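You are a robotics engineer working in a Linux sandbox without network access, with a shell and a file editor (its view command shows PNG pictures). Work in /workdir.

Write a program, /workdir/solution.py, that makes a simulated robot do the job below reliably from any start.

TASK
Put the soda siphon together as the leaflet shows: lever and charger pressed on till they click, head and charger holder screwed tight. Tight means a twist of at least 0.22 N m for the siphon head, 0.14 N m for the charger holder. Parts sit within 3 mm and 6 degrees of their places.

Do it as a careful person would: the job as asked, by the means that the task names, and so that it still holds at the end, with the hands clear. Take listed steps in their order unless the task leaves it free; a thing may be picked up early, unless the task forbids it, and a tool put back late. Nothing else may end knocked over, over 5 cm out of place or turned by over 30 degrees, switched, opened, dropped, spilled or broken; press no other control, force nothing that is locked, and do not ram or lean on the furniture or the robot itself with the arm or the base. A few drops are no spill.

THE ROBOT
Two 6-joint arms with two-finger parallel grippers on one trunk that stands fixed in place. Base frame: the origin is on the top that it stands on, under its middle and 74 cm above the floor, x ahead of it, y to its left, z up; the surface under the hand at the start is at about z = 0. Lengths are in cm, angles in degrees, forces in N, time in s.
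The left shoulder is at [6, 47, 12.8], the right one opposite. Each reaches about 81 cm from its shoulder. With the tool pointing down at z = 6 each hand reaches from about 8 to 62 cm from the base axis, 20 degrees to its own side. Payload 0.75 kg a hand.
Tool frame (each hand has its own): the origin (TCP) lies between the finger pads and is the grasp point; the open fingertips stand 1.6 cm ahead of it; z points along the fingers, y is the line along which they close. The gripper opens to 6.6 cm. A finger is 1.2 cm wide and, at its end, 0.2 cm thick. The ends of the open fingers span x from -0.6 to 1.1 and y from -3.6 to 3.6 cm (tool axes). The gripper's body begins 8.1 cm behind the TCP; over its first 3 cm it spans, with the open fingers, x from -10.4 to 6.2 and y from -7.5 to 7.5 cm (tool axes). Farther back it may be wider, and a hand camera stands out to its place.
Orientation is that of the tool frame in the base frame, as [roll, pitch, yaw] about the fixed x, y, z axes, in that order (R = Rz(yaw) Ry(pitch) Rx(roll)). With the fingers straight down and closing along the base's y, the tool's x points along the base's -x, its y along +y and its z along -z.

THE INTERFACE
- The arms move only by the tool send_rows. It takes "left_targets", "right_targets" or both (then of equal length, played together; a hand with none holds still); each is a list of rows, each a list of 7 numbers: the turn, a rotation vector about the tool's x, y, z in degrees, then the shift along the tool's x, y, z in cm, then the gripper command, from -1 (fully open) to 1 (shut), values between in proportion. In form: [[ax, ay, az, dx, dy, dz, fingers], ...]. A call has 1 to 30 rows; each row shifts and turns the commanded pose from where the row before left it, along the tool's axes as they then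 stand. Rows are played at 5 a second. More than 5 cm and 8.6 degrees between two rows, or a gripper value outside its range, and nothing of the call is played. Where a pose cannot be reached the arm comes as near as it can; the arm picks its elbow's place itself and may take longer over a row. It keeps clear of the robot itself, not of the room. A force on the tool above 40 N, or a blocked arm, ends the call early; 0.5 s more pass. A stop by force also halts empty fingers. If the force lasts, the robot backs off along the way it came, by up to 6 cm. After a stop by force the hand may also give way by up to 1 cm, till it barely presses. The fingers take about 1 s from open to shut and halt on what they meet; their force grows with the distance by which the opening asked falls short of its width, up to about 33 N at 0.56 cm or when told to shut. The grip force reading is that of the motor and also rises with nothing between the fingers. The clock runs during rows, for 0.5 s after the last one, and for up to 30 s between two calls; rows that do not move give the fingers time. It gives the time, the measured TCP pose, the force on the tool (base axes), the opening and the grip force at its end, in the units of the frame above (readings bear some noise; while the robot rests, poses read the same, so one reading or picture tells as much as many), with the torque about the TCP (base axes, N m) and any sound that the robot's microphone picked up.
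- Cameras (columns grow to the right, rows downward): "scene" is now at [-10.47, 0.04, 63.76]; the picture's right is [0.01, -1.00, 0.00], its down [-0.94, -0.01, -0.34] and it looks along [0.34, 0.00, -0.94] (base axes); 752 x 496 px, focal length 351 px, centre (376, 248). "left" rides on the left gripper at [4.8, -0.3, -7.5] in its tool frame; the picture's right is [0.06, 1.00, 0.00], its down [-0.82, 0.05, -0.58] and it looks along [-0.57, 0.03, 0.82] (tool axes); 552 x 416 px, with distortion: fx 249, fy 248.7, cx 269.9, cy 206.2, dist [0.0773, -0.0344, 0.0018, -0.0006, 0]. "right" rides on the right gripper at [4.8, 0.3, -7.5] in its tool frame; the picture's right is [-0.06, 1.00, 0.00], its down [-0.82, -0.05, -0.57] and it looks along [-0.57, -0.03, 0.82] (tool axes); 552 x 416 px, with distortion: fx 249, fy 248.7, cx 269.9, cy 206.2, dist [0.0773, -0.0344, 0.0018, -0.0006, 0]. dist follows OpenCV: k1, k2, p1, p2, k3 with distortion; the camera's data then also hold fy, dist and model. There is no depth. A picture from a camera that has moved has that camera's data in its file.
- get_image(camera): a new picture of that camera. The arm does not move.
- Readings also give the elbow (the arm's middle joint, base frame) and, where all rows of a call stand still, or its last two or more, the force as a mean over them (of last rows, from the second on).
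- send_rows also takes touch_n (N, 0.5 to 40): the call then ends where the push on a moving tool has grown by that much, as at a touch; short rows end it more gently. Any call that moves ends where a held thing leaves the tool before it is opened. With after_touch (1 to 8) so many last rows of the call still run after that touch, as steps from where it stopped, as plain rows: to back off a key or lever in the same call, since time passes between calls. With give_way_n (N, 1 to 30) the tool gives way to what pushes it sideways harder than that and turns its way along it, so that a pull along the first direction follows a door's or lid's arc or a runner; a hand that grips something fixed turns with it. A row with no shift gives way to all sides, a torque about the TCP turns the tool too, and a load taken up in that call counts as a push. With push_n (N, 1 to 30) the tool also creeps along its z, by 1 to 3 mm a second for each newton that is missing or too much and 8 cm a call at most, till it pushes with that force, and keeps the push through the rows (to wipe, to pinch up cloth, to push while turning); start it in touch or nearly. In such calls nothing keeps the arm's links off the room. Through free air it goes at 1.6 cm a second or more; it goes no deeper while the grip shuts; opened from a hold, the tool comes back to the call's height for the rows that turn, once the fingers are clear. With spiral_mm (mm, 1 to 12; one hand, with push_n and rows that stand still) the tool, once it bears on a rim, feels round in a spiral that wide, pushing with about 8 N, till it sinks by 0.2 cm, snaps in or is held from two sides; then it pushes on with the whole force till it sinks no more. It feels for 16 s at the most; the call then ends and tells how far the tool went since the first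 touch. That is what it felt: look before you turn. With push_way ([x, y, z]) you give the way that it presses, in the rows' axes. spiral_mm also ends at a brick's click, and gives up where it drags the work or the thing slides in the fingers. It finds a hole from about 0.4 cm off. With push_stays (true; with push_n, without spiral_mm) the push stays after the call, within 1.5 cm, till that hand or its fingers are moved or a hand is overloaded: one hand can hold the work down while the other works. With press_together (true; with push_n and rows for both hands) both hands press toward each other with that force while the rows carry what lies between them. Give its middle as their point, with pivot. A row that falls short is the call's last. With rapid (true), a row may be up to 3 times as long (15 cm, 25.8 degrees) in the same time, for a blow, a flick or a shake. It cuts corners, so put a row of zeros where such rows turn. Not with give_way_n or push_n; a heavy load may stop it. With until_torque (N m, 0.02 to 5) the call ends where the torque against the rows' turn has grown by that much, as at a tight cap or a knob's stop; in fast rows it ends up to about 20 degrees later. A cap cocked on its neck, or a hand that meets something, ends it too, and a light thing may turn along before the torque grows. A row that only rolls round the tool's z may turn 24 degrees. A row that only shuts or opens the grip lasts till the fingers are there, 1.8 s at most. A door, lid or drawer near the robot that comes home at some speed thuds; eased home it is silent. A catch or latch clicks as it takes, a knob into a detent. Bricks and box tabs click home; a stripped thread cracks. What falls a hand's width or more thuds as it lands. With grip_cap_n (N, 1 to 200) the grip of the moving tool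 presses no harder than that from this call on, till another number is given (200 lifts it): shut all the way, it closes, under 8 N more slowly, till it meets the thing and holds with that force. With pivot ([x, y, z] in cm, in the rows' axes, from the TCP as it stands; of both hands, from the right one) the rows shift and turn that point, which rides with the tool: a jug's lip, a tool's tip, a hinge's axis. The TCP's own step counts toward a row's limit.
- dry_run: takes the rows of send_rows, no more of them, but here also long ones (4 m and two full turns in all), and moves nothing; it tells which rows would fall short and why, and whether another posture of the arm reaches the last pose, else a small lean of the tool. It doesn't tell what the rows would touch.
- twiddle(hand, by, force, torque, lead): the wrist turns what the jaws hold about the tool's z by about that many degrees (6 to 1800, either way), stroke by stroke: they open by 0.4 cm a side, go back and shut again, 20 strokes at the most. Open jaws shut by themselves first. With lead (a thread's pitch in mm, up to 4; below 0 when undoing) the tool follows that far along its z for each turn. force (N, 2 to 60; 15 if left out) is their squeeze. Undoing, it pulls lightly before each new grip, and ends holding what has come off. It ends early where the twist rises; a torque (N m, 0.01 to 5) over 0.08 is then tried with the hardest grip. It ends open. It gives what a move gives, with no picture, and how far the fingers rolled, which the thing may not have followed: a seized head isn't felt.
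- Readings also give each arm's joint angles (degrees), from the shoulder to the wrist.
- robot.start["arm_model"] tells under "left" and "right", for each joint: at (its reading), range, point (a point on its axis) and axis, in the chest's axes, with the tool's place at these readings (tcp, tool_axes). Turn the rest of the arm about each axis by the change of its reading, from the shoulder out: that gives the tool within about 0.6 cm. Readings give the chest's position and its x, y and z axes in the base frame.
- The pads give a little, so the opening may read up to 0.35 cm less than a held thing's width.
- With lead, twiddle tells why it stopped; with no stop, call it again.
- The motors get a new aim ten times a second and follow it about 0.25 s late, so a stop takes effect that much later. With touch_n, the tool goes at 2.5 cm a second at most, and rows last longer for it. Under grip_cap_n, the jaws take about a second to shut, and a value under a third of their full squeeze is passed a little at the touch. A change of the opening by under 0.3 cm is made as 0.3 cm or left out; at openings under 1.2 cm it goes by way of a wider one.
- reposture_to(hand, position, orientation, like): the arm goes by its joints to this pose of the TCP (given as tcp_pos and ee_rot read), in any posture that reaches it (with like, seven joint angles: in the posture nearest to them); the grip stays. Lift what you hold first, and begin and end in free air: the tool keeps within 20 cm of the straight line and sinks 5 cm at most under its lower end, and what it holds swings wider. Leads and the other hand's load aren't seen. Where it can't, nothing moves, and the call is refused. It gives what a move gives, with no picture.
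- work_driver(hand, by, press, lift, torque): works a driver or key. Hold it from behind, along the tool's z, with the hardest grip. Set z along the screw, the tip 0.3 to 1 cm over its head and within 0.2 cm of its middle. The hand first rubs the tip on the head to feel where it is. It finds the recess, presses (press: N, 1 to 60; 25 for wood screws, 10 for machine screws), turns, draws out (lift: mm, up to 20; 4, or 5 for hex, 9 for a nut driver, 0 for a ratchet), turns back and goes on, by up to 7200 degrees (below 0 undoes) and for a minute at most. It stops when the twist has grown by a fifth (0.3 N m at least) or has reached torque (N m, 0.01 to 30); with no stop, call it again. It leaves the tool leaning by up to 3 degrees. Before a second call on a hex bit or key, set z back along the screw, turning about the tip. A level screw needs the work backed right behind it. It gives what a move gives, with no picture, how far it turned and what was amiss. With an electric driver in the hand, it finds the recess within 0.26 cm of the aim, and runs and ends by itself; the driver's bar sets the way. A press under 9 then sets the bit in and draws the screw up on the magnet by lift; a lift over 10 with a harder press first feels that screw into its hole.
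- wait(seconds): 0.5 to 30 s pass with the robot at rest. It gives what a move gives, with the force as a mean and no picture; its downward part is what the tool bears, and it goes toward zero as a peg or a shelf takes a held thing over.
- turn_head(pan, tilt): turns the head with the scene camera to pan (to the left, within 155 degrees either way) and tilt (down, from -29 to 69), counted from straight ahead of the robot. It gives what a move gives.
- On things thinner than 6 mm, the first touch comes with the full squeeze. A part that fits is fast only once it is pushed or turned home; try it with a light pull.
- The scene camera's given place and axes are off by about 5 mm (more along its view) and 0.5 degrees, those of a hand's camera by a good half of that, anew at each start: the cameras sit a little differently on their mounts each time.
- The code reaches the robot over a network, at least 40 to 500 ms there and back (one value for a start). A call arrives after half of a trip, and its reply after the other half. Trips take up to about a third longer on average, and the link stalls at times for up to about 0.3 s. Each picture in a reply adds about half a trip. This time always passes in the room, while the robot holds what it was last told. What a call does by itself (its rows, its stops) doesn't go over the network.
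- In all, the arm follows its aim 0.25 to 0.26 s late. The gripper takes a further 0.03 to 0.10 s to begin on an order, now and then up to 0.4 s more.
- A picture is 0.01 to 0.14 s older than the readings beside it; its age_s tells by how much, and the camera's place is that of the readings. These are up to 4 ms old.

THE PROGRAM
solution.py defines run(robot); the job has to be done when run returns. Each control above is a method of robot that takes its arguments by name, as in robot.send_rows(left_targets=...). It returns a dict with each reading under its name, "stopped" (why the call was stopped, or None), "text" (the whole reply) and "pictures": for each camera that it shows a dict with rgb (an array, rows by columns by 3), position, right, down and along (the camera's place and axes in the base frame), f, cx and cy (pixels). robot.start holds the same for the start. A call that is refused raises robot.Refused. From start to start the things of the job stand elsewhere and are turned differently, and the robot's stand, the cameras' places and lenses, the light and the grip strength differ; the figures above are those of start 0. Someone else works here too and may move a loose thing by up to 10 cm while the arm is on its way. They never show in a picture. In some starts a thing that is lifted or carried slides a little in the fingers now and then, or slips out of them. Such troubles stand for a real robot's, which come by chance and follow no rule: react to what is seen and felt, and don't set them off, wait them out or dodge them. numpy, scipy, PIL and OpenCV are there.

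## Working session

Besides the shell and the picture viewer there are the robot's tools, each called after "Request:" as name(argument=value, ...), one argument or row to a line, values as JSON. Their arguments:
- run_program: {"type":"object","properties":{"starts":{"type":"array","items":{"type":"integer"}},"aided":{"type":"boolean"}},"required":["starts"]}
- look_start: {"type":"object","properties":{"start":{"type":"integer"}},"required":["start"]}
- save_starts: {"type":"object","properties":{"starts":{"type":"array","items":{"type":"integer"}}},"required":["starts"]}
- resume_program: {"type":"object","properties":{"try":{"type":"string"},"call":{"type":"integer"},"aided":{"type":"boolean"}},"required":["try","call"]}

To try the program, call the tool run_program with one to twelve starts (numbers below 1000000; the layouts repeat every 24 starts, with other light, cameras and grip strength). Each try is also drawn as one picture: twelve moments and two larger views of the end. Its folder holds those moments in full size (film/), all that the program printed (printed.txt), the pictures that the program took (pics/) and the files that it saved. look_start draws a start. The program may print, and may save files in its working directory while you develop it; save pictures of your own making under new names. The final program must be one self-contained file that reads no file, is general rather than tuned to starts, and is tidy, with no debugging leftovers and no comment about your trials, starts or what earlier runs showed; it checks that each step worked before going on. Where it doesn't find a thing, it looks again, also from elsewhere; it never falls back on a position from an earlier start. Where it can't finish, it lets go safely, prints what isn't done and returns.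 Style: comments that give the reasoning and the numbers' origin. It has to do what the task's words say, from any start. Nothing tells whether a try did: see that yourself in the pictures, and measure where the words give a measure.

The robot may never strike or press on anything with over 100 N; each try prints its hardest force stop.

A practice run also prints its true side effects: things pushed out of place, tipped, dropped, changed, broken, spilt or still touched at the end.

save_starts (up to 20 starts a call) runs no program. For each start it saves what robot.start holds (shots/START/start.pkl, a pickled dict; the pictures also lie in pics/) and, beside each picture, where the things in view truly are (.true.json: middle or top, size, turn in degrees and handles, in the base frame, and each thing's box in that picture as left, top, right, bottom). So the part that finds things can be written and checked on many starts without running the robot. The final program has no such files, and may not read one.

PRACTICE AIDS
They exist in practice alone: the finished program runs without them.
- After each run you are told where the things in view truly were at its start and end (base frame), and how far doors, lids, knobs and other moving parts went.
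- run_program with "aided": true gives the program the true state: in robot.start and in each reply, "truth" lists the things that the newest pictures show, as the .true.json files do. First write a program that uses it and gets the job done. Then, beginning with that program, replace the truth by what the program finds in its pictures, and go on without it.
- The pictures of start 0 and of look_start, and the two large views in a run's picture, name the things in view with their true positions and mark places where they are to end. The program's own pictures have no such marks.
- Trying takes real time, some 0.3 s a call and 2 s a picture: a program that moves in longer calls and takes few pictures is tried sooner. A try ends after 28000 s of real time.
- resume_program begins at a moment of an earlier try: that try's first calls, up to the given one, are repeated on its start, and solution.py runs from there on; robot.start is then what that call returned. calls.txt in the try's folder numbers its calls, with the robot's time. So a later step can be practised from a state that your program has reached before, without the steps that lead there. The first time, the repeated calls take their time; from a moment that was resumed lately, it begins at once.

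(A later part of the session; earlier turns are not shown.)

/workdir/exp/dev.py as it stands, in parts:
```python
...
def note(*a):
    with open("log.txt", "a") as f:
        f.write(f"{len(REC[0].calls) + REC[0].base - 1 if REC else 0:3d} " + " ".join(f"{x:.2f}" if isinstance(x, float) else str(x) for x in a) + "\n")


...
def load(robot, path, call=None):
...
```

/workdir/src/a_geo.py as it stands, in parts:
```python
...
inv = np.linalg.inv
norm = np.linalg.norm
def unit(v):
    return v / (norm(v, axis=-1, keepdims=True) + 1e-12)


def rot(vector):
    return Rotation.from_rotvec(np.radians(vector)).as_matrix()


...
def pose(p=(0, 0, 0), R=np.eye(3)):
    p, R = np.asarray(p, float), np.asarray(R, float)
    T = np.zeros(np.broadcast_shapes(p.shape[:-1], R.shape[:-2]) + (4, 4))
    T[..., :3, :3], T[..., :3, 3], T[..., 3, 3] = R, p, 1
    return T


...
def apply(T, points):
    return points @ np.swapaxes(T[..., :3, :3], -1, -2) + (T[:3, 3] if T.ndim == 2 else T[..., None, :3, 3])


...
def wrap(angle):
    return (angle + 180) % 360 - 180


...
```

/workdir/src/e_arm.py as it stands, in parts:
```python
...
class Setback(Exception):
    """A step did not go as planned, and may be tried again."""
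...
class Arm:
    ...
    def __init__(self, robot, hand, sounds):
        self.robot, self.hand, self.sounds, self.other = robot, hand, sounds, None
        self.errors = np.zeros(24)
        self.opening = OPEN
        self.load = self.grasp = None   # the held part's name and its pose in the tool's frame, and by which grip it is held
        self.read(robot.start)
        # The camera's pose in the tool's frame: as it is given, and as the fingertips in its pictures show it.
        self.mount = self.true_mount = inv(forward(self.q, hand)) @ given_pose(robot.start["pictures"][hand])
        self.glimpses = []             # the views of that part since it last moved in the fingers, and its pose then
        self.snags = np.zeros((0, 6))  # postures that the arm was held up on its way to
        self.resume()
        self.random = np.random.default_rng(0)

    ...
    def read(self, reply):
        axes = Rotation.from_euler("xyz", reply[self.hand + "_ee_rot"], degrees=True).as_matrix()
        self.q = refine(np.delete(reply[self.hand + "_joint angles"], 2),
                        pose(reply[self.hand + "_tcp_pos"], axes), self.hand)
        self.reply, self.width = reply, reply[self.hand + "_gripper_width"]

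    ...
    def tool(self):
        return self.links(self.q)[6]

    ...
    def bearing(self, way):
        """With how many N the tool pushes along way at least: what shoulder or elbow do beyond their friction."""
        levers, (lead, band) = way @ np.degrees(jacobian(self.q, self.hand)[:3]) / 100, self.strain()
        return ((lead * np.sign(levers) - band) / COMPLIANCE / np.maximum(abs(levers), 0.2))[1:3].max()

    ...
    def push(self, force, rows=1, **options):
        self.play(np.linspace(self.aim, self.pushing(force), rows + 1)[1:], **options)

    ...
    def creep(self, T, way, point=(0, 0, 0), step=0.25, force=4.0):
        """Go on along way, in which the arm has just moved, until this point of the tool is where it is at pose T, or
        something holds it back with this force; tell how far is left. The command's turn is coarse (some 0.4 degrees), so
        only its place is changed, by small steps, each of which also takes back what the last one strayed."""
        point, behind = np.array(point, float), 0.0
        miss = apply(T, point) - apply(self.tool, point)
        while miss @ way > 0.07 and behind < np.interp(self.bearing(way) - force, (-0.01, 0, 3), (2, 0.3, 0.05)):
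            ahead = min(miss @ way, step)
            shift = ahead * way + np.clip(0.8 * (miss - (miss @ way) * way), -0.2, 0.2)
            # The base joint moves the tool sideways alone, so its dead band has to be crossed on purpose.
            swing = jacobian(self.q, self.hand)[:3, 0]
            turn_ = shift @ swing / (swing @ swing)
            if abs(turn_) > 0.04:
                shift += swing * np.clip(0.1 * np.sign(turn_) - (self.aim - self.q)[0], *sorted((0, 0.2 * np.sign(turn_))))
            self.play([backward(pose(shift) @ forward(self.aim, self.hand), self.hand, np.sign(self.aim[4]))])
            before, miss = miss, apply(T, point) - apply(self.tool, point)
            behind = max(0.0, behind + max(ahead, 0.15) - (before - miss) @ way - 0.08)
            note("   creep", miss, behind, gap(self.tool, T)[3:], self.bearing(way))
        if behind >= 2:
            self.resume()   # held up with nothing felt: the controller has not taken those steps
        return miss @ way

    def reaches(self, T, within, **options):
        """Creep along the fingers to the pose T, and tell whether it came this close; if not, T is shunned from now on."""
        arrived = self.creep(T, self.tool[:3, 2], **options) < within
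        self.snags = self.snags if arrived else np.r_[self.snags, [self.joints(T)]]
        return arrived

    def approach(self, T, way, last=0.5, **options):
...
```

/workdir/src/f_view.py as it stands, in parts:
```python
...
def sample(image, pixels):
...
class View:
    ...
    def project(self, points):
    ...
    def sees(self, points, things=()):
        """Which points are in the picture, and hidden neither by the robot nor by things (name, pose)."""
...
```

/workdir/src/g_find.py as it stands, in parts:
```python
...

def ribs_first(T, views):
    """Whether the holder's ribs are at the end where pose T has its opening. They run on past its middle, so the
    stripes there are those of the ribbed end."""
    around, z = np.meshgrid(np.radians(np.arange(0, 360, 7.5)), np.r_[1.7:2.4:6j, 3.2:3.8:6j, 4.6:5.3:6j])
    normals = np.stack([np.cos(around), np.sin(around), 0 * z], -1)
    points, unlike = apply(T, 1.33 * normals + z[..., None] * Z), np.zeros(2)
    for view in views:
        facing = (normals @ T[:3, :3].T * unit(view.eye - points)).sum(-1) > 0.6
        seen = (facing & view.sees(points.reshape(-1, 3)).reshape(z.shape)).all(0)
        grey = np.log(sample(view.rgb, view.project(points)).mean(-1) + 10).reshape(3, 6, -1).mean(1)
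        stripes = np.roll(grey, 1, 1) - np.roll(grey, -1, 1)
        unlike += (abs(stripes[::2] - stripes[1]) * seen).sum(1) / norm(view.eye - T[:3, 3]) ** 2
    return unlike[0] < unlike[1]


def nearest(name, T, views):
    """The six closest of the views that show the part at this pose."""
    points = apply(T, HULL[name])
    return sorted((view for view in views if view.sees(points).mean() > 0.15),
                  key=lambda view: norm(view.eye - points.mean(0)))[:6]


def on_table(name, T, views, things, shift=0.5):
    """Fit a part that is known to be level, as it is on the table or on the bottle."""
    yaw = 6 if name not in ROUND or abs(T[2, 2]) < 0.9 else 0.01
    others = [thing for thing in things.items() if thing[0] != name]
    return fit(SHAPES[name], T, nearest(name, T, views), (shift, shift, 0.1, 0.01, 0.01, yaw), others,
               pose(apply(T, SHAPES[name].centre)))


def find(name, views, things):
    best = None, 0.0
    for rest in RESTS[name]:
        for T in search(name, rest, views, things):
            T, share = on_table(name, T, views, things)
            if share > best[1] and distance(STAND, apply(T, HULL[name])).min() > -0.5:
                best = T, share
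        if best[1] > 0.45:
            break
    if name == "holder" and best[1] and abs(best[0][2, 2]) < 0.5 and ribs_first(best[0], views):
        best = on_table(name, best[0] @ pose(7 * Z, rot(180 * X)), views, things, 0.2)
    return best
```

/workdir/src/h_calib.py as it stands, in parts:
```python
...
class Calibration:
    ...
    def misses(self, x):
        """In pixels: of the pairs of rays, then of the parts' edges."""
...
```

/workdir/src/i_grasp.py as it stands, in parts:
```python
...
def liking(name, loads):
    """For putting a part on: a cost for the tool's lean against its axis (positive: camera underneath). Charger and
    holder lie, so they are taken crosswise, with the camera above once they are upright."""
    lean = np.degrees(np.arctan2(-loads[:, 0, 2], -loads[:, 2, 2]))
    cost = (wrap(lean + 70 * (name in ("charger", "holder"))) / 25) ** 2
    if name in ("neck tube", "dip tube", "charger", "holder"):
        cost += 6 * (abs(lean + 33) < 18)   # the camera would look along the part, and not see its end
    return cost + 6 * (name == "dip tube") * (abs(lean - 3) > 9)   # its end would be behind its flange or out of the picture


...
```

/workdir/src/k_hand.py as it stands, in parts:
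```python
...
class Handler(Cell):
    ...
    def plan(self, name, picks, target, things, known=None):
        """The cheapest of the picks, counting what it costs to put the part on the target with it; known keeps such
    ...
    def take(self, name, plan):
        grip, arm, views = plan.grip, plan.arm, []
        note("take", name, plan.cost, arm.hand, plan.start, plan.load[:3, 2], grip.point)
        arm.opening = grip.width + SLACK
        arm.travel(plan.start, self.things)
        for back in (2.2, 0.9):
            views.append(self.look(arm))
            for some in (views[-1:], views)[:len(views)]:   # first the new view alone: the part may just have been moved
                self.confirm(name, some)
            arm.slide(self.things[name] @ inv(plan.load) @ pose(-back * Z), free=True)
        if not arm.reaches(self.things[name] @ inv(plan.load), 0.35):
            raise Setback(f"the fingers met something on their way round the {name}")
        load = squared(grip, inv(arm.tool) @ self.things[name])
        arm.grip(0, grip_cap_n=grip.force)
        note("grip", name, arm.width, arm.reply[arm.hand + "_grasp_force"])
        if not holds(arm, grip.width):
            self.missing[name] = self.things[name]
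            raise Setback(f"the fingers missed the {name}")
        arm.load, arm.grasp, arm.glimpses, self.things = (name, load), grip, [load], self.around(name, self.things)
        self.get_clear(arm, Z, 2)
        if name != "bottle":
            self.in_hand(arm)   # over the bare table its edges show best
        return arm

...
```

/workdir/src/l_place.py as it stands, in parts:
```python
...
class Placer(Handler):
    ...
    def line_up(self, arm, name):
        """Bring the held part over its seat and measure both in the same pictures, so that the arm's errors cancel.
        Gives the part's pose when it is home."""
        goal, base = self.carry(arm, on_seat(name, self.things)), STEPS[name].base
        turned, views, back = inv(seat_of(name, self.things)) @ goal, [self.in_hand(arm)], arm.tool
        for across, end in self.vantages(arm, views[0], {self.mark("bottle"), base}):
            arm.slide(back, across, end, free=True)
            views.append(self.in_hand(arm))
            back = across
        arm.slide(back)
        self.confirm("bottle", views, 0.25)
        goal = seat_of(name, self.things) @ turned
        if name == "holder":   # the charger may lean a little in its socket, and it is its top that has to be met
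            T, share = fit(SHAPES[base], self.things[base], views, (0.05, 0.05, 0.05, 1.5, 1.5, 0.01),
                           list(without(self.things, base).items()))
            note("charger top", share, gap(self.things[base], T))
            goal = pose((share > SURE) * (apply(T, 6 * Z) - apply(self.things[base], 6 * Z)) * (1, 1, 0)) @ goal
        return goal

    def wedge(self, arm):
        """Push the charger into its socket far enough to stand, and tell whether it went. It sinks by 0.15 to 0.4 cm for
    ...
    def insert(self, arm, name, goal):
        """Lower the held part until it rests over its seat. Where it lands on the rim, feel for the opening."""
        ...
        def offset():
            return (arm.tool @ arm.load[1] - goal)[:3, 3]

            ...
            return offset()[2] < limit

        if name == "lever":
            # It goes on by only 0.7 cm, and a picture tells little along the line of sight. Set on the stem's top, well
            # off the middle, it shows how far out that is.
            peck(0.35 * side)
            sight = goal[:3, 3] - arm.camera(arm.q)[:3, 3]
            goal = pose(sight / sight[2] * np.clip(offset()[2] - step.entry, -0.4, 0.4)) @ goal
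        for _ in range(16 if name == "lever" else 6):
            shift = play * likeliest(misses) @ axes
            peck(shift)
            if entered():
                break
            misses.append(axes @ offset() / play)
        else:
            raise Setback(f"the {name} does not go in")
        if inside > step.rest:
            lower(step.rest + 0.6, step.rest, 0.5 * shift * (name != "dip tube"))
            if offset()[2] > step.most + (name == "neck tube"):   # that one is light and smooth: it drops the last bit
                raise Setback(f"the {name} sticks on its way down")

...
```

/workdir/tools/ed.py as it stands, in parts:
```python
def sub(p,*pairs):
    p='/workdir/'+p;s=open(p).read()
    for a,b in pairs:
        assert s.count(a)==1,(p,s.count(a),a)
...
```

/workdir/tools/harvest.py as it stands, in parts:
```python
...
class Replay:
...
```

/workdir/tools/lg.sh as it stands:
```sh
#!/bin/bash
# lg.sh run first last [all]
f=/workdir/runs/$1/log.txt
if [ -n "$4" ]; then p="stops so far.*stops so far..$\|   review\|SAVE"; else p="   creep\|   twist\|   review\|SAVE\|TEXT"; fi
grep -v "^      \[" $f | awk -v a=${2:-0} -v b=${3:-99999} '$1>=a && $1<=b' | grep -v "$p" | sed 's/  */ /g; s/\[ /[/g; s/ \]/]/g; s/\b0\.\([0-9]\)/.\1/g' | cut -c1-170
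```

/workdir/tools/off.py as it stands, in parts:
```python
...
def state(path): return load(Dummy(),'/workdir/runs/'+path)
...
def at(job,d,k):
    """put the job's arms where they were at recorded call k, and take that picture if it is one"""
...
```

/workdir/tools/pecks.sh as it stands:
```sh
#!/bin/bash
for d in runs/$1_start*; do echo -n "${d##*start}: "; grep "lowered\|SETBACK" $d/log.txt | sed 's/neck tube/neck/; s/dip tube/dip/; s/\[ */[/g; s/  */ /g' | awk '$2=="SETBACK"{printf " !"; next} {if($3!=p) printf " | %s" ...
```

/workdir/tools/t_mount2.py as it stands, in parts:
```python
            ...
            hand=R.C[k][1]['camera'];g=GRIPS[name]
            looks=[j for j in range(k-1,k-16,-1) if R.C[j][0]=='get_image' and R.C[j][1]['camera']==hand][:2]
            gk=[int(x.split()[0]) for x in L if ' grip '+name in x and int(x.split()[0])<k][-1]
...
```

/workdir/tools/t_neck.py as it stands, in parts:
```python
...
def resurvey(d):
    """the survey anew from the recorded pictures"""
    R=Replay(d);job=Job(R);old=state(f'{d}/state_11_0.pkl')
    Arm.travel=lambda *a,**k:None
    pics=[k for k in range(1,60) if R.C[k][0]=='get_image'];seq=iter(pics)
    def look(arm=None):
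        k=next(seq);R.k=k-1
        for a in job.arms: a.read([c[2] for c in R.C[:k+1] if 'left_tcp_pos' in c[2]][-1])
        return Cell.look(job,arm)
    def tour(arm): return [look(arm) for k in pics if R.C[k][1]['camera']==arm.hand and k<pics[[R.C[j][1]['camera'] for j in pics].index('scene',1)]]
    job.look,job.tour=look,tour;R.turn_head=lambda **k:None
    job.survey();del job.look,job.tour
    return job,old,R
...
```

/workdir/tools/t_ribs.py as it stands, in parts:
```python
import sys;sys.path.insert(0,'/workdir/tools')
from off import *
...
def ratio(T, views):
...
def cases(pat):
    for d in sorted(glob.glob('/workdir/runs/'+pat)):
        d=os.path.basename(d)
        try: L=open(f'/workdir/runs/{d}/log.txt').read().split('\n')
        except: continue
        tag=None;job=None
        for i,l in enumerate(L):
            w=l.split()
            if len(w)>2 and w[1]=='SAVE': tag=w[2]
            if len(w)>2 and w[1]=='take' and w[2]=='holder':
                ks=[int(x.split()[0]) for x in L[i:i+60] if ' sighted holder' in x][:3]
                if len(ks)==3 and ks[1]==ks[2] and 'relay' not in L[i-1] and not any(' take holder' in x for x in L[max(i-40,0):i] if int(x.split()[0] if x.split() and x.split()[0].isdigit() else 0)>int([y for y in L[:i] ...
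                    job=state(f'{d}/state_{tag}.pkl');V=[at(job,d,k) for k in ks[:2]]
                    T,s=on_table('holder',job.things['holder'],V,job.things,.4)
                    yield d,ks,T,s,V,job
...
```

```bash
cd /workdir && tools/lg.sh 042_start122 385 460 all | cut -c1-100 | head -75
```

```text
385 creep [.04 .08 -.73] .50 [.77 .08 -.31] 7.32
385 lowered lever [0. 0.] .88 [.07 .05] [-.77 -.08 .31]
388 creep [-0. -.02 -.77] .00 [-.21 -.02 -.21] -1.16
389 creep [-.01 .04 -.72] .12 [-.04 .04 -.24] 4.26
390 creep [-.01 .02 -.72] .29 [.27 .14 -.26] 6.99
390 lowered lever [-.04 -.02] .87 [-.04 0.] [-.27 -.14 .26]
393 creep [.01 .02 -.83] .00 [.06 -.21 .04] -.28
394 creep [.03 .08 -.71] .05 [.15 -.28 -.07] 5.78
395 creep [.01 .08 -.71] .22 [.68 -.43 -.03] 12.12
395 lowered lever [.06 -.06] .86 [.1 .01] [-.68 .43 .03]
398 creep [.04 -.03 -.98] .12 [-0. .08 .04] -1.22
399 creep [.05 -.06 -.72] .03 [-.06 .15 -.07] -.37
400 creep [.05 -.03 -.73] .21 [.21 .2 .15] 1.44
401 creep [.04 -.02 -.73] .38 [.59 .27 .31] 4.03
401 lowered lever [.02 -.08] .88 [.05 -.11] [-.59 -.27 -.31]
404 creep [-.07 .03 -.88] .00 [.07 -.16 -.32] .14
405 creep [.03 .09 -.72] .01 [.29 -.45 -.29] 8.95
406 creep [-.03 0. -.71] .17 [.66 -.53 -.16] 10.96
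406 lowered lever [-.14 -.02] .86 [-.17 -0.] [-.66 .53 .16]
409 creep [-.02 -.04 -.75] .00 [-.15 -.3 -.45] -.19
410 creep [0. .03 -.71] .13 [.09 -.2 -.37] 5.51
411 creep [.02 .09 -.72] .31 [.41 -.2 -.37] 10.71
411 lowered lever [-.08 -.1] .87 [-.03 -.03] [-.41 .2 .37]
414 creep [.03 -0. -.79] .00 [-.07 -.26 -.05] -.41
415 creep [-.01 .06 -.72] .10 [.04 -.32 -.04] 3.08
416 creep [.03 .15 -.73] .28 [.45 -.51 -.15] 11.25
416 lowered lever [-.08 .1] .88 [0. .23] [-.45 .51 .15]
419 creep [.01 -.02 -.75] .16 [-.1 -.08 -.09] -.79
420 creep [0. .01 -.73] .32 [.1 -.01 .04] 5.46
420 lowered lever [-.08 .1] .88 [-.07 .11] [-.1 .01 -.04]
423 creep [.07 -.02 -1.11] .00 [.11 -.01 -.14] -.46
424 creep [-.01 -.06 -.76] .00 [.21 .04 .22] -.60
425 creep [-.03 -.05 -.7] .11 [.39 .07 .07] 2.78
426 creep [-.02 -.06 -.71] .29 [.71 .19 -.01] 4.22
426 lowered lever [-.1 -.1] .86 [-.15 -.14] [-.71 -.19 .01]
429 creep [-.1 .07 -1.18] .06 [.16 -.01 -.22] -.15
430 creep [.03 .02 -.74] .00 [-.1 -.07 -.2] -.11
431 creep [.06 .04 -.54] .00 [-.06 -.15 -.23] 1.42
432 creep [.05 -.04 -.16] .00 [-.17 -.18 -.03] .34
433 creep [.03 -.05 -.01] .00 [-.15 -.17 0.] -.00
433 lowered lever [.18 -.06] .16 [.18 -.12] [.15 .17 -0.]
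434 in hand lever .64 .51 .53 [-0. 0. -.01 .01 .12 .03] [.06 -0. -.16 .2 .74 0.]
438 seated lever .52 [-0. -.01 -.09 1.86 -2.05 -.06]
441 STEP press lever 858.20
441 steady 2.01 right [68.91 27.36 133.69 -34.79 -72.9 14.29]
444 flank 57 [-2.8 2.8]
446 flank 57 [-2.8 2.8]
448 creep [-.13 .7 -.13] .00 [-.39 -.1 .11] .34
449 creep [.13 .34 -.04] .00 [-.39 -.21 .06] 1.03
450 creep [-.04 -.04 -.03] .00 [-.39 -.25 .18] .46
451 held 6.01 32.80
451 reach down lever left .34 .00 [81.26 11.72 68.67 -1.71 101.79 99.86]
453 sighted head .86 [.03 .12 .01 -0. -0. .12]
455 creep [-.04 -.04 -.7] .00 [-.06 0. -.06] -.66
456 creep [.06 -.04 -.45] .00 [-.05 .05 -.08] -.64
457 creep [.05 .07 -.34] .06 [.24 .08 -.09] -.91
458 creep [0. -0. -.24] .13 [.52 .14 -.13] 2.42
459 creep [-0. -.01 -.24] .29 [.82 .18 -.14] 3.96
460 creep [.01 -.05 -.22] .42 [1.26 .28 -.12] 5.62
460 short .22 [12.45 6.39 22.38] [12.18 6.24 14.29]
```

```bash
cd /workdir && export OMP_NUM_THREADS=1 OPENBLAS_NUM_THREADS=1 && cat > tools/t_ribs2.py <<'EOF'
import sys;sys.path.insert(0,'/workdir/tools')
from t_ribs import *
for pat in sys.argv[1:]:
  for d in sorted(glob.glob('/workdir/runs/'+pat)):
    d=os.path.basename(d);job=state(f'{d}/state_11_0.pkl');R=Replay(d)
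    V=[at(job,d,k) for k in range(2,55) if R.C[k][0]=='get_image']
    def rep(T,V):
        T,s=on_table('holder',T,V,job.things,.2);F,s2=on_table('holder',T@pose(7*Z,rot(180*X)),V,job.things,.2)
        far=[v for v in V if norm(v.eye-T[:3,3])>29]
        T3,s3=on_table('holder',T,far,job.things,.2);F3,s4=on_table('holder',F,far,job.things,.2)
        print(d,f'{s:.2f} {s2:.2f} ribs {ratio(T,V):.2f} {ratio(F,V):.2f} nearest {min(norm(v.eye-T[:3,3]) for v in nearest("holder",T,V)):.0f} | far {s3:.2f} {s4:.2f} {ratio(T3,far):.2f} {ratio(F3,far):.2f}')
    rep(job.things['holder'],V)
    if d=='042_start123':
        job=state(f'{d}/state_2_1.pkl');V=[at(job,d,k) for k in range(553,565) if R.C[k][0]=='get_image'];rep(job.things['holder']@pose(7*Z,rot(180*X)),V)
EOF
(python3 tools/t_ribs2.py '042_*' > /tmp/a.txt 2>&1 &  python3 tools/t_ribs2.py '041_*' > /tmp/b.txt 2>&1; wait); cat /tmp/a.txt /tmp/b.txt | sed 's/  */ /g; s/\[ /[/g; s/\b0\.\([0-9]\)/.\1/g'
```

```text
042_start120 .91 .84 ribs 1.92 -1.91 nearest 29 | far .85 .77 1.86 -1.86
042_start121 .87 .80 ribs 1.28 -1.25 nearest 33 | far .86 .80 1.28 -1.25
042_start122 .81 .78 ribs 1.27 -1.33 nearest 31 | far .81 .78 1.28 -1.34
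042_start123 .85 .77 ribs 1.46 -1.45 nearest 30 | far .85 .77 1.46 -1.45
042_start123 .86 .76 ribs .00 .00 nearest 30 | far .85 .75 .00 .00
042_start124 .83 .75 ribs 2.01 -1.88 nearest 31 | far .83 .75 1.99 -1.88
042_start125 .90 .83 ribs 1.03 -1.01 nearest 31 | far .89 .83 1.03 -1.02
042_start126 .90 .82 ribs 1.78 -1.78 nearest 29 | far .89 .84 1.82 -1.80
042_start127 .89 .82 ribs 1.32 -1.29 nearest 31 | far .89 .82 1.33 -1.29
042_start128 .92 .83 ribs 1.79 -1.72 nearest 30 | far .92 .83 1.79 -1.73
042_start129 .82 .74 ribs 1.38 -1.37 nearest 31 | far .81 .74 1.37 -1.39
041_start16 .82 .71 ribs 1.29 -1.24 nearest 30 | far .82 .71 1.29 -1.25
041_start17 .71 .66 ribs 1.54 -1.39 nearest 31 | far .71 .66 1.54 -1.40
041_start19 .83 .81 ribs 1.54 -1.59 nearest 34 | far .83 .80 1.54 -1.58
041_start20 .85 .80 ribs .98 -1.00 nearest 30 | far .85 .80 .98 -1.00
041_start22 .77 .66 ribs 1.16 -1.09 nearest 29 | far .75 .70 1.18 -1.12
041_start23 .83 .75 ribs 1.63 -1.44 nearest 31 | far .83 .76 1.62 -1.45
041_start42 .65 .64 ribs 1.21 -1.24 nearest 32 | far .65 .64 1.20 -1.26
041_start45 .83 .78 ribs 1.38 -1.31 nearest 30 | far .83 .78 1.36 -1.31
041_start59 .81 .74 ribs 1.24 -1.22 nearest 29 | far .81 .74 1.23 -1.22
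041_start61 .79 .71 ribs 1.15 -1.20 nearest 30 | far .79 .71 1.14 -1.20
```

```bash
cd /workdir && export OMP_NUM_THREADS=1 OPENBLAS_NUM_THREADS=1 && python3 - <<'EOF'
import sys;sys.path.insert(0,'tools')
from ed import sub
s=open('src/g_find.py').read()
a=s.index('def ribs_first');b=s.index('def nearest')
s=s[:a]+s[b:]
s=s.replace('''def find(name, views, things):''','''def end_for_end(T, views, things):
    """The holder's pose turned end for end, its share, and how strongly the views speak for it (above 0: more than for
    T). The closed end is rounded and ribbed; the ribs run on past the middle, so the stripes there are that end's."""
    (T, share), (other, rival) = (on_table("holder", P, views, things, 0.2) for P in (T, T @ pose(7 * Z, rot(180 * X))))
    around, z = np.meshgrid(np.radians(np.arange(0, 360, 7.5)), np.r_[1.7:2.4:6j, 3.2:3.8:6j, 4.6:5.3:6j])
    normals = np.stack([np.cos(around), np.sin(around), 0 * z], -1)
    points, unlike = apply(T, 1.33 * normals + z[..., None] * Z), np.full(2, 1e-9)
    for view in views:
        facing = (normals @ T[:3, :3].T * unit(view.eye - points)).sum(-1) > 0.6
        seen = (facing & view.sees(points.reshape(-1, 3)).reshape(z.shape)).all(0)
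        grey = np.log(sample(view.rgb, view.project(points)).mean(-1) + 10).reshape(3, 6, -1).mean(1)
        stripes = np.roll(grey, 1, 1) - np.roll(grey, -1, 1)
        unlike += (abs(stripes[::2] - stripes[1]) * seen).sum(1) / norm(view.eye - T[:3, 3]) ** 2
    return other, rival, 10 * (rival - share) + np.log(unlike[1] / unlike[0])   # each term is about 1 in a clear case


def find(name, views, things):''')
s=s.replace('''    if name == "holder" and best[1] and abs(best[0][2, 2]) < 0.5 and ribs_first(best[0], views):
        best = on_table(name, best[0] @ pose(7 * Z, rot(180 * X)), views, things, 0.2)
    return best''','''    if name == "holder" and best[1]:
        T, share, odds = end_for_end(best[0], views, things)
        best = (T, share) if odds > 0 else best
    return best''')
open('src/g_find.py','w').write(s)
sub('src/k_hand.py',('''        if not arm.reaches(self.things[name] @ inv(plan.load), 0.35):
''','''        if name == "holder":
            other, _, odds = end_for_end(self.things[name], views, self.things)
            note("end for end", odds)
            if odds > 0.5:
                self.things[name] = other
                raise Setback("the holder lies the other way round")
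        if not arm.reaches(self.things[name] @ inv(plan.load), 0.35):
'''))
sub('src/e_arm.py',('''        point, behind = np.array(point, float), 0.0
        miss = apply(T, point) - apply(self.tool, point)
        while miss @ way > 0.07 and behind < np.interp(self.bearing(way) - force, (-0.01, 0, 3), (2, 0.3, 0.05)):
''','''        point, behind, self.met = np.array(point, float), 0.0, None
        miss = apply(T, point) - apply(self.tool, point)
        while miss @ way > 0.07 and behind < np.interp(self.bearing(way) - force, (-0.01, 0, 3, 8, 9), (2, 0.3, 0.05, 0.05, 0)):
'''),('''            note("   creep", miss''','''            if self.met is None and self.bearing(way) > 2:
                self.met = self.tool
            note("   creep", miss'''),
('''        arrived = self.creep(T, self.tool[:3, 2], **options) < within
''','''        arrived = self.creep(T, self.tool[:3, 2], **options) < within
        if self.bearing(self.tool[:3, 2]) > 4:   # fingers that bear on the table would jam as they shut
            self.push(0 * Z)
'''),
('''        self.snags = np.zeros((0, 6))  # postures that the arm was held up on its way to
''','''        self.snags = np.zeros((0, 6))  # postures that the arm was held up on its way to
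        self.met = None                # the tool's pose at which the last creep first touched something
'''))
sub('src/l_place.py',('for _ in range(16 if name == "lever" else 6):','for _ in range(16 if name == "lever" else 8):'),
('''            misses.append(axes @ offset() / play)
''','''            landed = arm.tool if arm.met is None else arm.met   # under load the arm gives, while the part stays put
            misses.append(axes @ (landed @ arm.load[1] - goal)[:3, 3] / play)
'''))
sub('src/i_grasp.py',('''    cost = (wrap(lean + 70 * (name in ("charger", "holder"))) / 25) ** 2
''','''    cost = (wrap(lean + 70 * (name in ("charger", "holder"))) / (15 if name == "lever" else 25)) ** 2
'''))
EOF
grep -n "met\b" src/*.py | head; tools/build.sh exp/dev.py
```

```text
src/e_arm.py:72:        self.met = None                # the tool's pose at which the last creep first touched something
src/e_arm.py:246:        point, behind, self.met = np.array(point, float), 0.0, None
src/e_arm.py:259:            if self.met is None and self.bearing(way) > 2:
src/e_arm.py:260:                self.met = self.tool
src/k_hand.py:67:            raise Setback(f"the fingers met something on their way round the {name}")
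src/l_place.py:149:        if name == "holder":   # the charger may lean a little in its socket, and it is its top that has to be met
src/l_place.py:205:            landed = arm.tool if arm.met is None else arm.met   # under load the arm gives, while the part stays put
src/m_fasten.py:5:# How each part is met from straight above: the fingertips' height over its seat, the opening, and the turns of the hand
src/m_fasten.py:46:            raise Setback(f"the fingers met something on their way to the {name}")
2291 solution.py
```

Request:
run_program(
  starts=[130,131,132,133,134,135,136,137,138,139],
)

```text
start 130: the program ran to its end; ended at 1425 s after 574 calls; force stops 0; side effects: none; picture: runs/043_start130/film.png
truly, at the start (base frame, cm): soda siphon bottle middle [18.1, -19.1, 7.7], turned -172.0 degrees; neck tube middle [10.3, 18.0, 2.4], turned 128.0 degrees; dip tube middle [23.7, 20.0, 8.2], turned -79.0 degrees; gasket middle [29.5, 36.7, 0.4], turned 53.0 degrees; siphon head middle [22.8, 3.3, 2.8], turned -90.0 degrees; siphon lever middle [7.6, 7.6, 0.9], turned 151.0 degrees; soda charger middle [9.3, 25.2, 0.9], turned 73.0 degrees; charger holder middle [12.5, -6.5, 1.4], turned 169.0 degrees; leaflet middle [42.5, 8.2, 13.3], turned -87.0 degrees; drying block middle [23.7, 20.0, 1.5], turned -79.0 degrees; leaflet middle [65.1, 6.0, 13.3], turned 90.0 degrees
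truly, at the end (base frame, cm): soda siphon bottle middle [14.3, 7.2, 7.7], turned -156.0 degrees; neck tube middle [14.4, 7.2, 13.2], turned 122.0 degrees; dip tube middle [14.5, 7.2, 9.6], turned -94.0 degrees; gasket middle [14.5, 7.3, 16.3], turned 7.0 degrees; siphon head middle [20.9, 5.7, 1.7], turned -37.0 degrees; siphon lever middle [7.6, 7.6, 0.9], turned 151.0 degrees; soda charger middle [9.3, 25.2, 0.9], turned 73.0 degrees; charger holder middle [12.5, -6.5, 1.4], turned 169.0 degrees; drying block middle [23.8, 20.0, 1.5], turned -78.0 degrees; leaflet middle [42.5, 8.2, 13.3], turned -87.0 degrees
Setback: the left arm was stopped: stopped in row 7 (left hand): the held thing left the tool; the commanded pose is now the measured one
Setback: the head is nowhere to be seen
Setback: the head is nowhere to be seen
Setback: the head is nowhere to be seen
Setback: the head is nowhere to be seen
Setback: the head is nowhere to be seen
Setback: the head is nowhere to be seen
Not done: place the head, screw the head, place the lever, press the lever, place the charger, press the charger, place the holder, screw the holder

start 131: the program ran to its end; ended at 1674 s after 784 calls; force stops 0; side effects: none; picture: runs/043_start131/film.png
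truly, at the start (base frame, cm): soda siphon bottle middle [21.8, 2.5, 7.7], turned 109.0 degrees; neck tube middle [28.8, 29.8, 2.4], turned 21.0 degrees; dip tube middle [15.9, 17.7, 8.2], turned -89.0 degrees; gasket middle [26.7, 13.5, 0.4], turned -166.0 degrees; siphon head middle [21.5, -20.5, 2.8], turned -31.0 degrees; siphon lever middle [26.8, -9.2, 0.9], turned 83.0 degrees; soda charger middle [6.7, 23.2, 0.9], turned -178.0 degrees; charger holder middle [16.6, -9.1, 1.4], turned 178.0 degrees; leaflet middle [42.8, -2.2, 13.3], turned -87.0 degrees; drying block middle [15.9, 17.7, 1.5], turned -89.0 degrees; leaflet middle [65.1, -4.0, 13.3], turned 90.0 degrees
truly, at the end (base frame, cm): soda siphon bottle middle [4.1, 13.5, 7.7], turned 74.0 degrees; siphon head middle [2.1, 14.6, 17.0], turned -153.0 degrees; siphon lever middle [5.2, 11.5, 19.7], turned -153.0 degrees; charger holder middle [1.1, 11.9, 21.5], turned -38.0 degrees; drying block middle [15.9, 17.7, 1.5], turned -89.0 degrees
Setback: the neck tube does not go in
The siphon is put together.

start 132: the program ran to its end; ended at 1437 s after 695 calls; force stops 0; side effects: none; picture: runs/043_start132/film.png
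truly, at the start (base frame, cm): soda siphon bottle middle [16.3, -3.6, 7.7], turned 9.0 degrees; neck tube middle [15.4, 16.9, 2.4], turned 13.0 degrees; dip tube middle [6.0, 16.4, 8.2], turned -102.0 degrees; gasket middle [21.9, 17.8, 0.4], turned 106.0 degrees; siphon head middle [6.9, -11.8, 2.8], turned 175.0 degrees; siphon lever middle [24.9, -13.4, 0.9], turned 86.0 degrees; soda charger middle [16.6, 9.5, 0.9], turned -2.0 degrees; charger holder middle [15.3, -22.9, 1.4], turned -52.0 degrees; leaflet middle [42.2, -2.5, 13.3], turned -90.0 degrees; drying block middle [6.0, 16.4, 1.5], turned -102.0 degrees; leaflet middle [65.1, -4.0, 13.3], turned 90.0 degrees
truly, at the end (base frame, cm): soda siphon bottle middle [16.1, -3.8, 7.7], turned 2.0 degrees; siphon head middle [16.9, -1.7, 17.0], turned 128.0 degrees; siphon lever middle [14.4, -5.2, 19.8], turned 128.0 degrees; charger holder middle [14.0, -1.2, 21.6], turned -35.0 degrees; drying block middle [6.0, 16.4, 1.5], turned -102.0 degrees
Setback: the neck tube is not where it was
Setback: the bottle is not where it was
The siphon is put together.

start 133: the program ran to its end; ended at 1539 s after 817 calls; force stops 0; side effects: none; picture: runs/043_start133/film.png
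truly, at the start (base frame, cm): soda siphon bottle middle [12.0, 3.6, 7.7], turned -117.0 degrees; neck tube middle [3.6, 27.0, 2.4], turned 149.0 degrees; dip tube middle [20.7, 24.2, 8.2], turned -83.0 degrees; gasket middle [19.1, -7.1, 0.4], turned -10.0 degrees; siphon head middle [15.3, -21.8, 2.8], turned 134.0 degrees; siphon lever middle [4.9, -10.9, 0.9], turned -5.0 degrees; soda charger middle [9.0, -10.7, 0.9], turned -86.0 degrees; charger holder middle [3.5, -25.7, 1.4], turned -10.0 degrees; leaflet middle [42.7, -0.3, 13.3], turned -94.0 degrees; drying block middle [20.7, 24.2, 1.5], turned -83.0 degrees; leaflet middle [65.1, -4.0, 13.3], turned 90.0 degrees
truly, at the end (base frame, cm): soda siphon bottle middle [11.9, 4.3, 7.7], turned -122.0 degrees; siphon head middle [13.6, 2.8, 17.0], turned 16.0 degrees; siphon lever middle [11.3, 6.4, 19.7], turned 16.0 degrees; charger holder middle [15.2, 5.2, 21.5], turned -61.0 degrees; drying block middle [20.7, 24.2, 1.5], turned -83.0 degrees
Setback: the neck tube does not go in
Setback: the neck tube does not go in
The siphon is put together.

start 134: the program ran to its end; ended at 1279 s after 646 calls; force stops 0; side effects: none; picture: runs/043_start134/film.png
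truly, at the start (base frame, cm): soda siphon bottle middle [6.8, -11.9, 7.7], turned 108.0 degrees; neck tube middle [11.6, 26.6, 2.4], turned 96.0 degrees; dip tube middle [21.5, 11.8, 8.2], turned -94.0 degrees; gasket middle [1.8, 19.2, 0.4], turned 145.0 degrees; siphon head middle [24.9, -9.8, 2.8], turned 17.0 degrees; siphon lever middle [15.2, -29.6, 0.9], turned -113.0 degrees; soda charger middle [4.3, -20.9, 0.9], turned 71.0 degrees; charger holder middle [22.4, -19.8, 1.4], turned -3.0 degrees; leaflet middle [43.9, -11.7, 13.3], turned -90.0 degrees
truly, at the end (base frame, cm): soda siphon bottle middle [12.0, -7.6, 7.7], turned 102.0 degrees; siphon head middle [10.4, -9.2, 17.0], turned -78.0 degrees; siphon lever middle [14.2, -7.1, 19.7], turned -78.0 degrees; charger holder middle [12.8, -10.9, 21.5], turned -32.0 degrees; leaflet middle [43.9, -11.7, 13.3], turned -90.0 degrees; drying block middle [21.5, 11.8, 1.5], turned -94.0 degrees
The siphon is put together.

start 135: the program ran to its end; ended at 1711 s after 662 calls; force stops 0; side effects: none; picture: runs/043_start135/film.png
truly, at the start (base frame, cm): soda siphon bottle middle [1.0, 10.7, 7.7], turned -118.0 degrees; neck tube middle [21.3, -7.0, 2.4], turned -40.0 degrees; dip tube middle [1.2, -20.3, 8.2], turned 88.0 degrees; gasket middle [9.2, 11.2, 0.4], turned -92.0 degrees; siphon head middle [14.2, 29.0, 2.8], turned -172.0 degrees; siphon lever middle [15.3, 11.5, 0.9], turned -150.0 degrees; soda charger middle [7.0, -11.9, 0.9], turned -73.0 degrees; charger holder middle [2.6, 32.4, 1.4], turned 122.0 degrees
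truly, at the end (base frame, cm): soda siphon bottle middle [12.2, -5.2, 7.7], turned -130.0 degrees; neck tube middle [14.1, -9.3, 1.1], turned -70.0 degrees; siphon head middle [12.4, -2.9, 16.8], turned 143.0 degrees; siphon lever middle [10.9, -7.0, 19.5], turned 143.0 degrees; soda charger middle [7.0, -11.9, 0.9], turned -73.0 degrees; charger holder middle [2.6, 32.4, 1.4], turned 122.0 degrees; drying block middle [1.2, -20.3, 1.5], turned 88.0 degrees
Setback: the neck tube is not where it was
Setback: the fingers missed the neck tube
Setback: the fingers missed the gasket
Setback: the lever is not seen on its seat
Setback: the lever is nowhere to be seen
Setback: the lever is nowhere to be seen
Setback: the lever is not where it was
Setback: no grasp brings the lever to the bottle
Setback: no grasp brings the lever to the bottle
Setback: no grasp brings the lever to the bottle
Not done: place the lever, press the lever, place the charger, press the charger, place the holder, screw the holder

start 136: the program ran to its end; ended at 1531 s after 645 calls; force stops 0; side effects: none; picture: runs/043_start136/film.png
truly, at the start (base frame, cm): soda siphon bottle middle [9.4, -15.3, 7.7], turned -77.0 degrees; neck tube middle [8.5, 26.3, 2.4], turned 29.0 degrees; dip tube middle [25.2, 22.6, 8.2], turned -91.0 degrees; gasket middle [15.3, 29.6, 0.4], turned 69.0 degrees; siphon head middle [8.5, -27.1, 2.8], turned -74.0 degrees; siphon lever middle [12.8, 9.2, 0.9], turned -89.0 degrees; soda charger middle [17.2, 19.8, 0.9], turned -172.0 degrees; charger holder middle [12.5, -1.8, 1.4], turned 67.0 degrees; leaflet middle [43.1, 6.3, 13.3], turned -89.0 degrees; drying block middle [25.2, 22.6, 1.5], turned -91.0 degrees; leaflet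 middle [65.1, 6.0, 13.3], turned 90.0 degrees
truly, at the end (base frame, cm): soda siphon bottle middle [21.7, 8.9, 7.7], turned -94.0 degrees; siphon head middle [23.9, 8.6, 17.0], turned 49.0 degrees; siphon lever middle [20.0, 10.4, 19.7], turned 49.0 degrees; charger holder middle [23.9, 11.5, 21.5], turned -157.0 degrees; drying block middle [25.2, 22.6, 1.5], turned -91.0 degrees
The siphon is put together.

start 137: the program ran to its end; ended at 1700 s after 747 calls; force stops 0; side effects: none; picture: runs/043_start137/film.png
truly, at the start (base frame, cm): soda siphon bottle middle [19.8, -25.0, 7.7], turned 11.0 degrees; neck tube middle [24.1, 20.6, 2.4], turned 47.0 degrees; dip tube middle [14.2, 16.7, 8.2], turned -101.0 degrees; gasket middle [9.9, -10.2, 0.4], turned -170.0 degrees; siphon head middle [22.0, -5.1, 2.8], turned -59.0 degrees; siphon lever middle [-1.3, -14.2, 0.9], turned -31.0 degrees; soda charger middle [24.6, -15.5, 0.9], turned 100.0 degrees; charger holder middle [8.1, -19.4, 1.4], turned -121.0 degrees; leaflet middle [40.8, 1.5, 13.3], turned -91.0 degrees
truly, at the end (base frame, cm): soda siphon bottle middle [19.3, -24.9, 7.7], turned 6.0 degrees; neck tube middle [1.8, -11.4, 1.1], turned -137.0 degrees; siphon head middle [17.9, -23.1, 16.8], turned -174.0 degrees; siphon lever middle [19.5, -27.1, 19.5], turned -174.0 degrees; charger holder middle [15.9, -25.2, 21.4], turned -143.0 degrees; drying block middle [14.2, 16.7, 1.5], turned -101.0 degrees
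Setback: the neck tube does not go in
Setback: the lever is not where it was
The siphon is put together.

start 138: the program ran to its end; ended at 721 s after 296 calls; force stops 0; side effects: siphon neck is still touched; picture: runs/043_start138/film.png
truly, at the start (base frame, cm): soda siphon bottle middle [14.8, 28.3, 7.7], turned -180.0 degrees; neck tube middle [12.2, 1.2, 2.4], turned -33.0 degrees; dip tube middle [0.7, 17.8, 8.2], turned -63.0 degrees; gasket middle [-5.0, -11.8, 0.4], turned -75.0 degrees; siphon head middle [1.0, -23.5, 2.8], turned 51.0 degrees; soda charger middle [9.9, -9.7, 0.9], turned 138.0 degrees; charger holder middle [-15.7, -16.7, 1.4], turned 158.0 degrees; light column middle [69.0, 33.5, 5.7], turned 90.0 degrees; guard rod middle [69.0, 28.5, 4.5], turned 90.0 degrees
truly, at the end (base frame, cm): soda siphon bottle middle [11.1, 7.3, 7.7], turned 136.0 degrees; neck tube middle [11.2, 7.3, 19.8], turned 108.0 degrees; dip tube middle [0.7, 17.8, 8.2], turned -63.0 degrees; gasket middle [-5.0, -11.8, 0.4], turned -75.0 degrees; siphon head middle [1.0, -23.5, 2.8], turned 51.0 degrees; soda charger middle [9.9, -9.7, 0.9], turned 138.0 degrees; charger holder middle [-15.7, -16.7, 1.4], turned 158.0 degrees; drying block middle [0.7, 17.8, 1.5], turned -63.0 degrees; leaflet middle [27.5, -8.8, 13.3], turned -90.0 degrees; leaflet middle [50.1, 1.0, 13.3], turned 90.0 degrees
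Setback: the neck tube does not go in
Setback: the neck tube does not go in
Setback: the neck tube is not where it was
Setback: the bottle is not where it was
Setback: the neck tube cannot be put there the way it is held
Setback: the bottle is not where it was
Setback: the neck tube cannot be put there the way it is held
Setback: the neck tube cannot be put there the way it is held
Not done: place the neck tube, place the dip tube, place the gasket, place the head, screw the head, place the lever, press the lever, place the charger, press the charger, place the holder, screw the holder

start 139: the program ran to its end; ended at 1598 s after 679 calls; force stops 0; side effects: none; picture: runs/043_start139/film.png
truly, at the start (base frame, cm): soda siphon bottle middle [27.9, 30.8, 7.7], turned 21.0 degrees; neck tube middle [11.0, 0.0, 2.4], turned -161.0 degrees; dip tube middle [10.7, 26.4, 8.2], turned -91.0 degrees; gasket middle [-14.1, 19.9, 0.4], turned -38.0 degrees; siphon head middle [2.8, -29.0, 2.8], turned -82.0 degrees; siphon lever middle [6.8, -11.5, 0.9], turned -154.0 degrees; soda charger middle [9.7, 13.3, 0.9], turned -170.0 degrees; charger holder middle [-5.2, -10.4, 1.4], turned 122.0 degrees; drying block middle [10.7, 26.4, 1.5], turned -91.0 degrees
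truly, at the end (base frame, cm): soda siphon bottle middle [14.8, 7.8, 7.7], turned -37.0 degrees; siphon head middle [16.7, 6.6, 17.0], turned 24.0 degrees; siphon lever middle [13.9, 9.9, 19.7], turned 22.0 degrees; charger holder middle [17.9, 9.2, 21.5], turned -141.0 degrees; drying block middle [10.7, 26.4, 1.5], turned -91.0 degrees; leaflet middle [33.2, -5.6, 13.3], turned -81.0 degrees
Setback: the head is not where it was
The siphon is put together.
```

```bash
cd /workdir && cp -r src bak/src_043; tools/pecks.sh 043 | cut -c1-220; for s in 131 133 137 138; do echo == $s; grep "neck tube\|sighted bottle\|in hand bottle" runs/043_start$s/log.txt | sed -n '/grip neck/,$p' | sed 's/  */ /g; s/\[ /[/g; s/\b0\.\([0-9]\)/.\1/g; s/neck tube/N/' | grep -v "review\|find" | head -16 | cut -c1-110; done
```

```text
130:  | nec 3.46 .66 | dip 12.61 .08 | gas .16 ! ! ! ! ! ! !
131:  | nec 4.28 4.48 4.23 4.47 4.47 4.25 4.45 4.47 ! 3.46 .59 | dip 12.54 .17 | gas .17 | hea .68 | lev .53 .85 .86 .81 .09 | cha 1.39 1.40 1.34 | hol 4.94 .73
132:  ! ! | nec 3.39 .64 | dip 12.49 .15 | gas 1.21 1.23 -0.04 | hea .70 | lev .83 .78 .88 .79 .84 .13 | cha .90 | hol 5.05 .72
133:  | nec 4.22 4.43 4.21 4.40 4.42 4.11 4.32 4.33 ! 4.13 4.11 4.29 4.27 4.26 4.24 4.24 4.25 ! 4.26 4.25 3.44 .70 | dip 12.58 .14 | gas .24 | hea .69 | lev .90 .86 .11 | cha 1.00 | hol 5.05 .72
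134:  | nec 3.45 .63 | dip 12.55 .10 | gas .27 | hea .63 | lev .91 .16 | cha .93 | hol 4.98 .70
135:  ! ! | dip 12.57 .21 ! | gas .13 | hea .90 | lev 1.36 .33 ! ! ! ! ! ! !
136:  | nec 4.20 3.42 .65 | dip 12.53 .14 | gas .21 | hea .71 | lev .87 .76 .89 .21 | cha .88 | hol 4.94 .67
137:  | nec 4.34 4.33 4.28 4.26 4.25 4.25 4.25 4.27 ! 4.47 4.40 4.41 4.39 3.42 1.56 | dip 12.54 .19 | gas .21 | hea .78 ! | lev .83 .18 | cha .70 | hol 5.81 5.08 .69
138:  | nec 4.25 4.18 4.31 4.35 4.32 4.38 4.32 4.31 ! 4.44 4.38 4.43 4.37 4.38 4.33 4.42 4.33 ! ! ! ! ! !
139:  | nec 4.27 3.42 .61 | dip 12.54 .17 | gas .20 ! | hea .62 | lev .89 .11 | cha .69 | hol 5.02 .71
== 131
 91 grip N 2.55 22.90
 93 in hand N .82 .83 .81 [-.11 -.06 -.14 .06 -1.05 -.01] [0. 0. -.01 -.04 -.05 -.01]
 95 in hand N .78 .70 .70 [.01 0. .01 -.01 .11 0. ] [.01 0. -.02 -.08 .04 .01]
 97 in hand N .81 .84 .83 [-0. 0. -0. -.01 -.03 -0. ] [0. 0. -.02 -.06 -.1 -.01]
 99 in hand N .67 .28 .81 [.01 -.01 -.01 .05 .02 -0. ] [-.04 -.02 .33 .22 -1.19 -0. ]
100 sighted bottle .63 [-.02 0. -.14 -0. 0. 0. ]
106 lowered N [0. 0.] 4.28 [.05 .12] [-.21 .25 -.08]
113 lowered N [-.08 -.02] 4.48 [-.08 0. ] [-.95 .23 .02]
119 lowered N [.06 -.06] 4.23 [.11 -.04] [.14 .17 -.05]
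125 lowered N [0. -.08] 4.47 [.01 -.09] [-.84 .13 -.14]
129 lowered N [-.08 .1 ] 4.47 [-.07 .09] [.24 .07 -.48]
137 lowered N [.14 .06] 4.25 [.14 .08] [-.99 .05 -.68]
142 lowered N [-.18 .02] 4.45 [-.17 .16] [-.14 0. -.11]
149 lowered N [-.12 -.1 ] 4.47 [-.13 -.07] [-1.52 -.02 -.19]
149 SETBACK the N does not go in
154 STEP place N 350.10
== 133
 66 grip N 2.66 22.30
 68 in hand N .73 .78 .80 [-.15 .21 -.25 -2.23 -1.07 -.03] [.03 .03 -.05 -.33 -.02 .03]
 70 in hand N .75 .73 .77 [.02 0. -.01 -.03 .09 .01] [.03 .03 -.04 -.33 .01 -.06]
 72 in hand N .75 .72 .77 [.01 0. -.01 -.02 -0. -0. ] [.02 .02 -.07 -.33 -.38 -.03]
 74 in hand N .76 .78 .77 [-0. 0. -0. -.02 -.05 0. ] [.01 .02 -.05 -.28 -.26 -.05]
 75 sighted bottle .58 [.07 .11 .15 -0. -0. 0. ]
 84 lowered N [0. 0.] 4.22 [.01 .02] [-1.31 -.34 -.04]
 93 lowered N [-.06 -.04] 4.43 [-.1 -.03] [-1.25 -.05 .05]
 99 lowered N [.06 -.04] 4.21 [.09 0. ] [.03 .12 -.22]
105 lowered N [.02 -.08] 4.40 [.01 -.07] [-.25 -.13 .18]
114 lowered N [-.1 .08] 4.42 [-.14 .09] [-1.64 -.06 -.11]
120 lowered N [.2 -0. ] 4.11 [.15 .19] [0. .18 -.14]
126 lowered N [-.2 -.02] 4.32 [-.08 .05] [-.02 -.09 -.02]
135 lowered N [.12 .1 ] 4.33 [.07 .09] [-1.14 -.1 -.31]
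135 SETBACK the N does not go in
141 STEP place N 286.30
== 137
 66 grip N 2.63 21.70
 68 in hand N .51 .52 .52 [-.08 .02 -.04 -.12 -.02 .25] [0. 0. -.03 .09 -.28 .17]
 70 in hand N .51 .51 .56 [.01 -.02 -.03 -.02 -.34 -.13] [-0. 0. -.03 -.11 -.83 -.03]
 72 in hand N .51 .47 .54 [-0. -0. -0. -.05 -.22 .04] [-0. .01 -.03 -.15 -.56 0. ]
 74 in hand N .53 .57 .64 [0. -0. -.01 .06 .01 -.08] [.01 -0. -.04 .03 -.57 -.22]
 75 sighted bottle .59 [.24 -.04 .12 0. 0. 0. ]
 81 lowered N [0. 0.] 4.34 [.09 -.06] [.38 .14 .18]
 88 lowered N [-.04 -0. ] 4.33 [.25 -.07] [.87 .41 -.03]
 95 lowered N [-.06 .02] 4.28 [.07 -.03] [.71 .2 -.11]
102 lowered N [.04 .06] 4.26 [.19 .05] [.28 .06 -.06]
109 lowered N [.02 .06] 4.25 [.17 .06] [.68 .16 .19]
116 lowered N [-.04 .1 ] 4.25 [.22 .04] [.52 .47 .32]
123 lowered N [-.04 .1 ] 4.25 [.14 .07] [.33 .17 -.06]
130 lowered N [-.08 -.1 ] 4.27 [.08 -.11] [.56 .05 .01]
130 SETBACK the N does not go in
135 STEP place N 314.30
== 138
 86 grip N 2.64 22.50
 88 in hand N .73 .74 .74 [.03 -.15 -.05 1.21 -1.9 -.44] [0. -0. -.03 .12 -.27 -.01]
 90 in hand N .75 .75 .76 [0. 0. 0. -.03 .09 .02] [0. -0. -.02 .12 -.22 -.01]
 92 in hand N .77 .78 .79 [0. 0. 0. -0. .05 0. ] [0. -.01 -.02 .14 -.29 -.02]
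 94 in hand N .77 .75 .78 [0. 0. 0. -.01 .02 .01] [0. -.01 -.02 .13 -.3 -.01]
 95 sighted bottle .74 [.09 -.08 -.16 0. -0. 0. ]
107 lowered N [0. 0.] 4.25 [.03 -.06] [2.24 -.17 -.07]
113 lowered N [-.06 .02] 4.18 [.25 -.04] [.72 -.24 -.04]
119 lowered N [-.06 .02] 4.31 [.27 -.04] [.85 -.06 -.03]
125 lowered N [-.06 .02] 4.35 [.24 .01] [.9 -.02 -.34]
131 lowered N [-.06 .02] 4.32 [.13 -.05] [.56 .01 -.33]
139 lowered N [-.06 .02] 4.38 [-.03 .01] [1.09 -.13 -.2 ]
145 lowered N [-.06 .02] 4.32 [.14 -.05] [.95 -.1 -.21]
151 lowered N [-.06 .02] 4.31 [.11 -.01] [.98 -.06 -.29]
151 SETBACK the N does not go in
155 STEP place N 372.50
```

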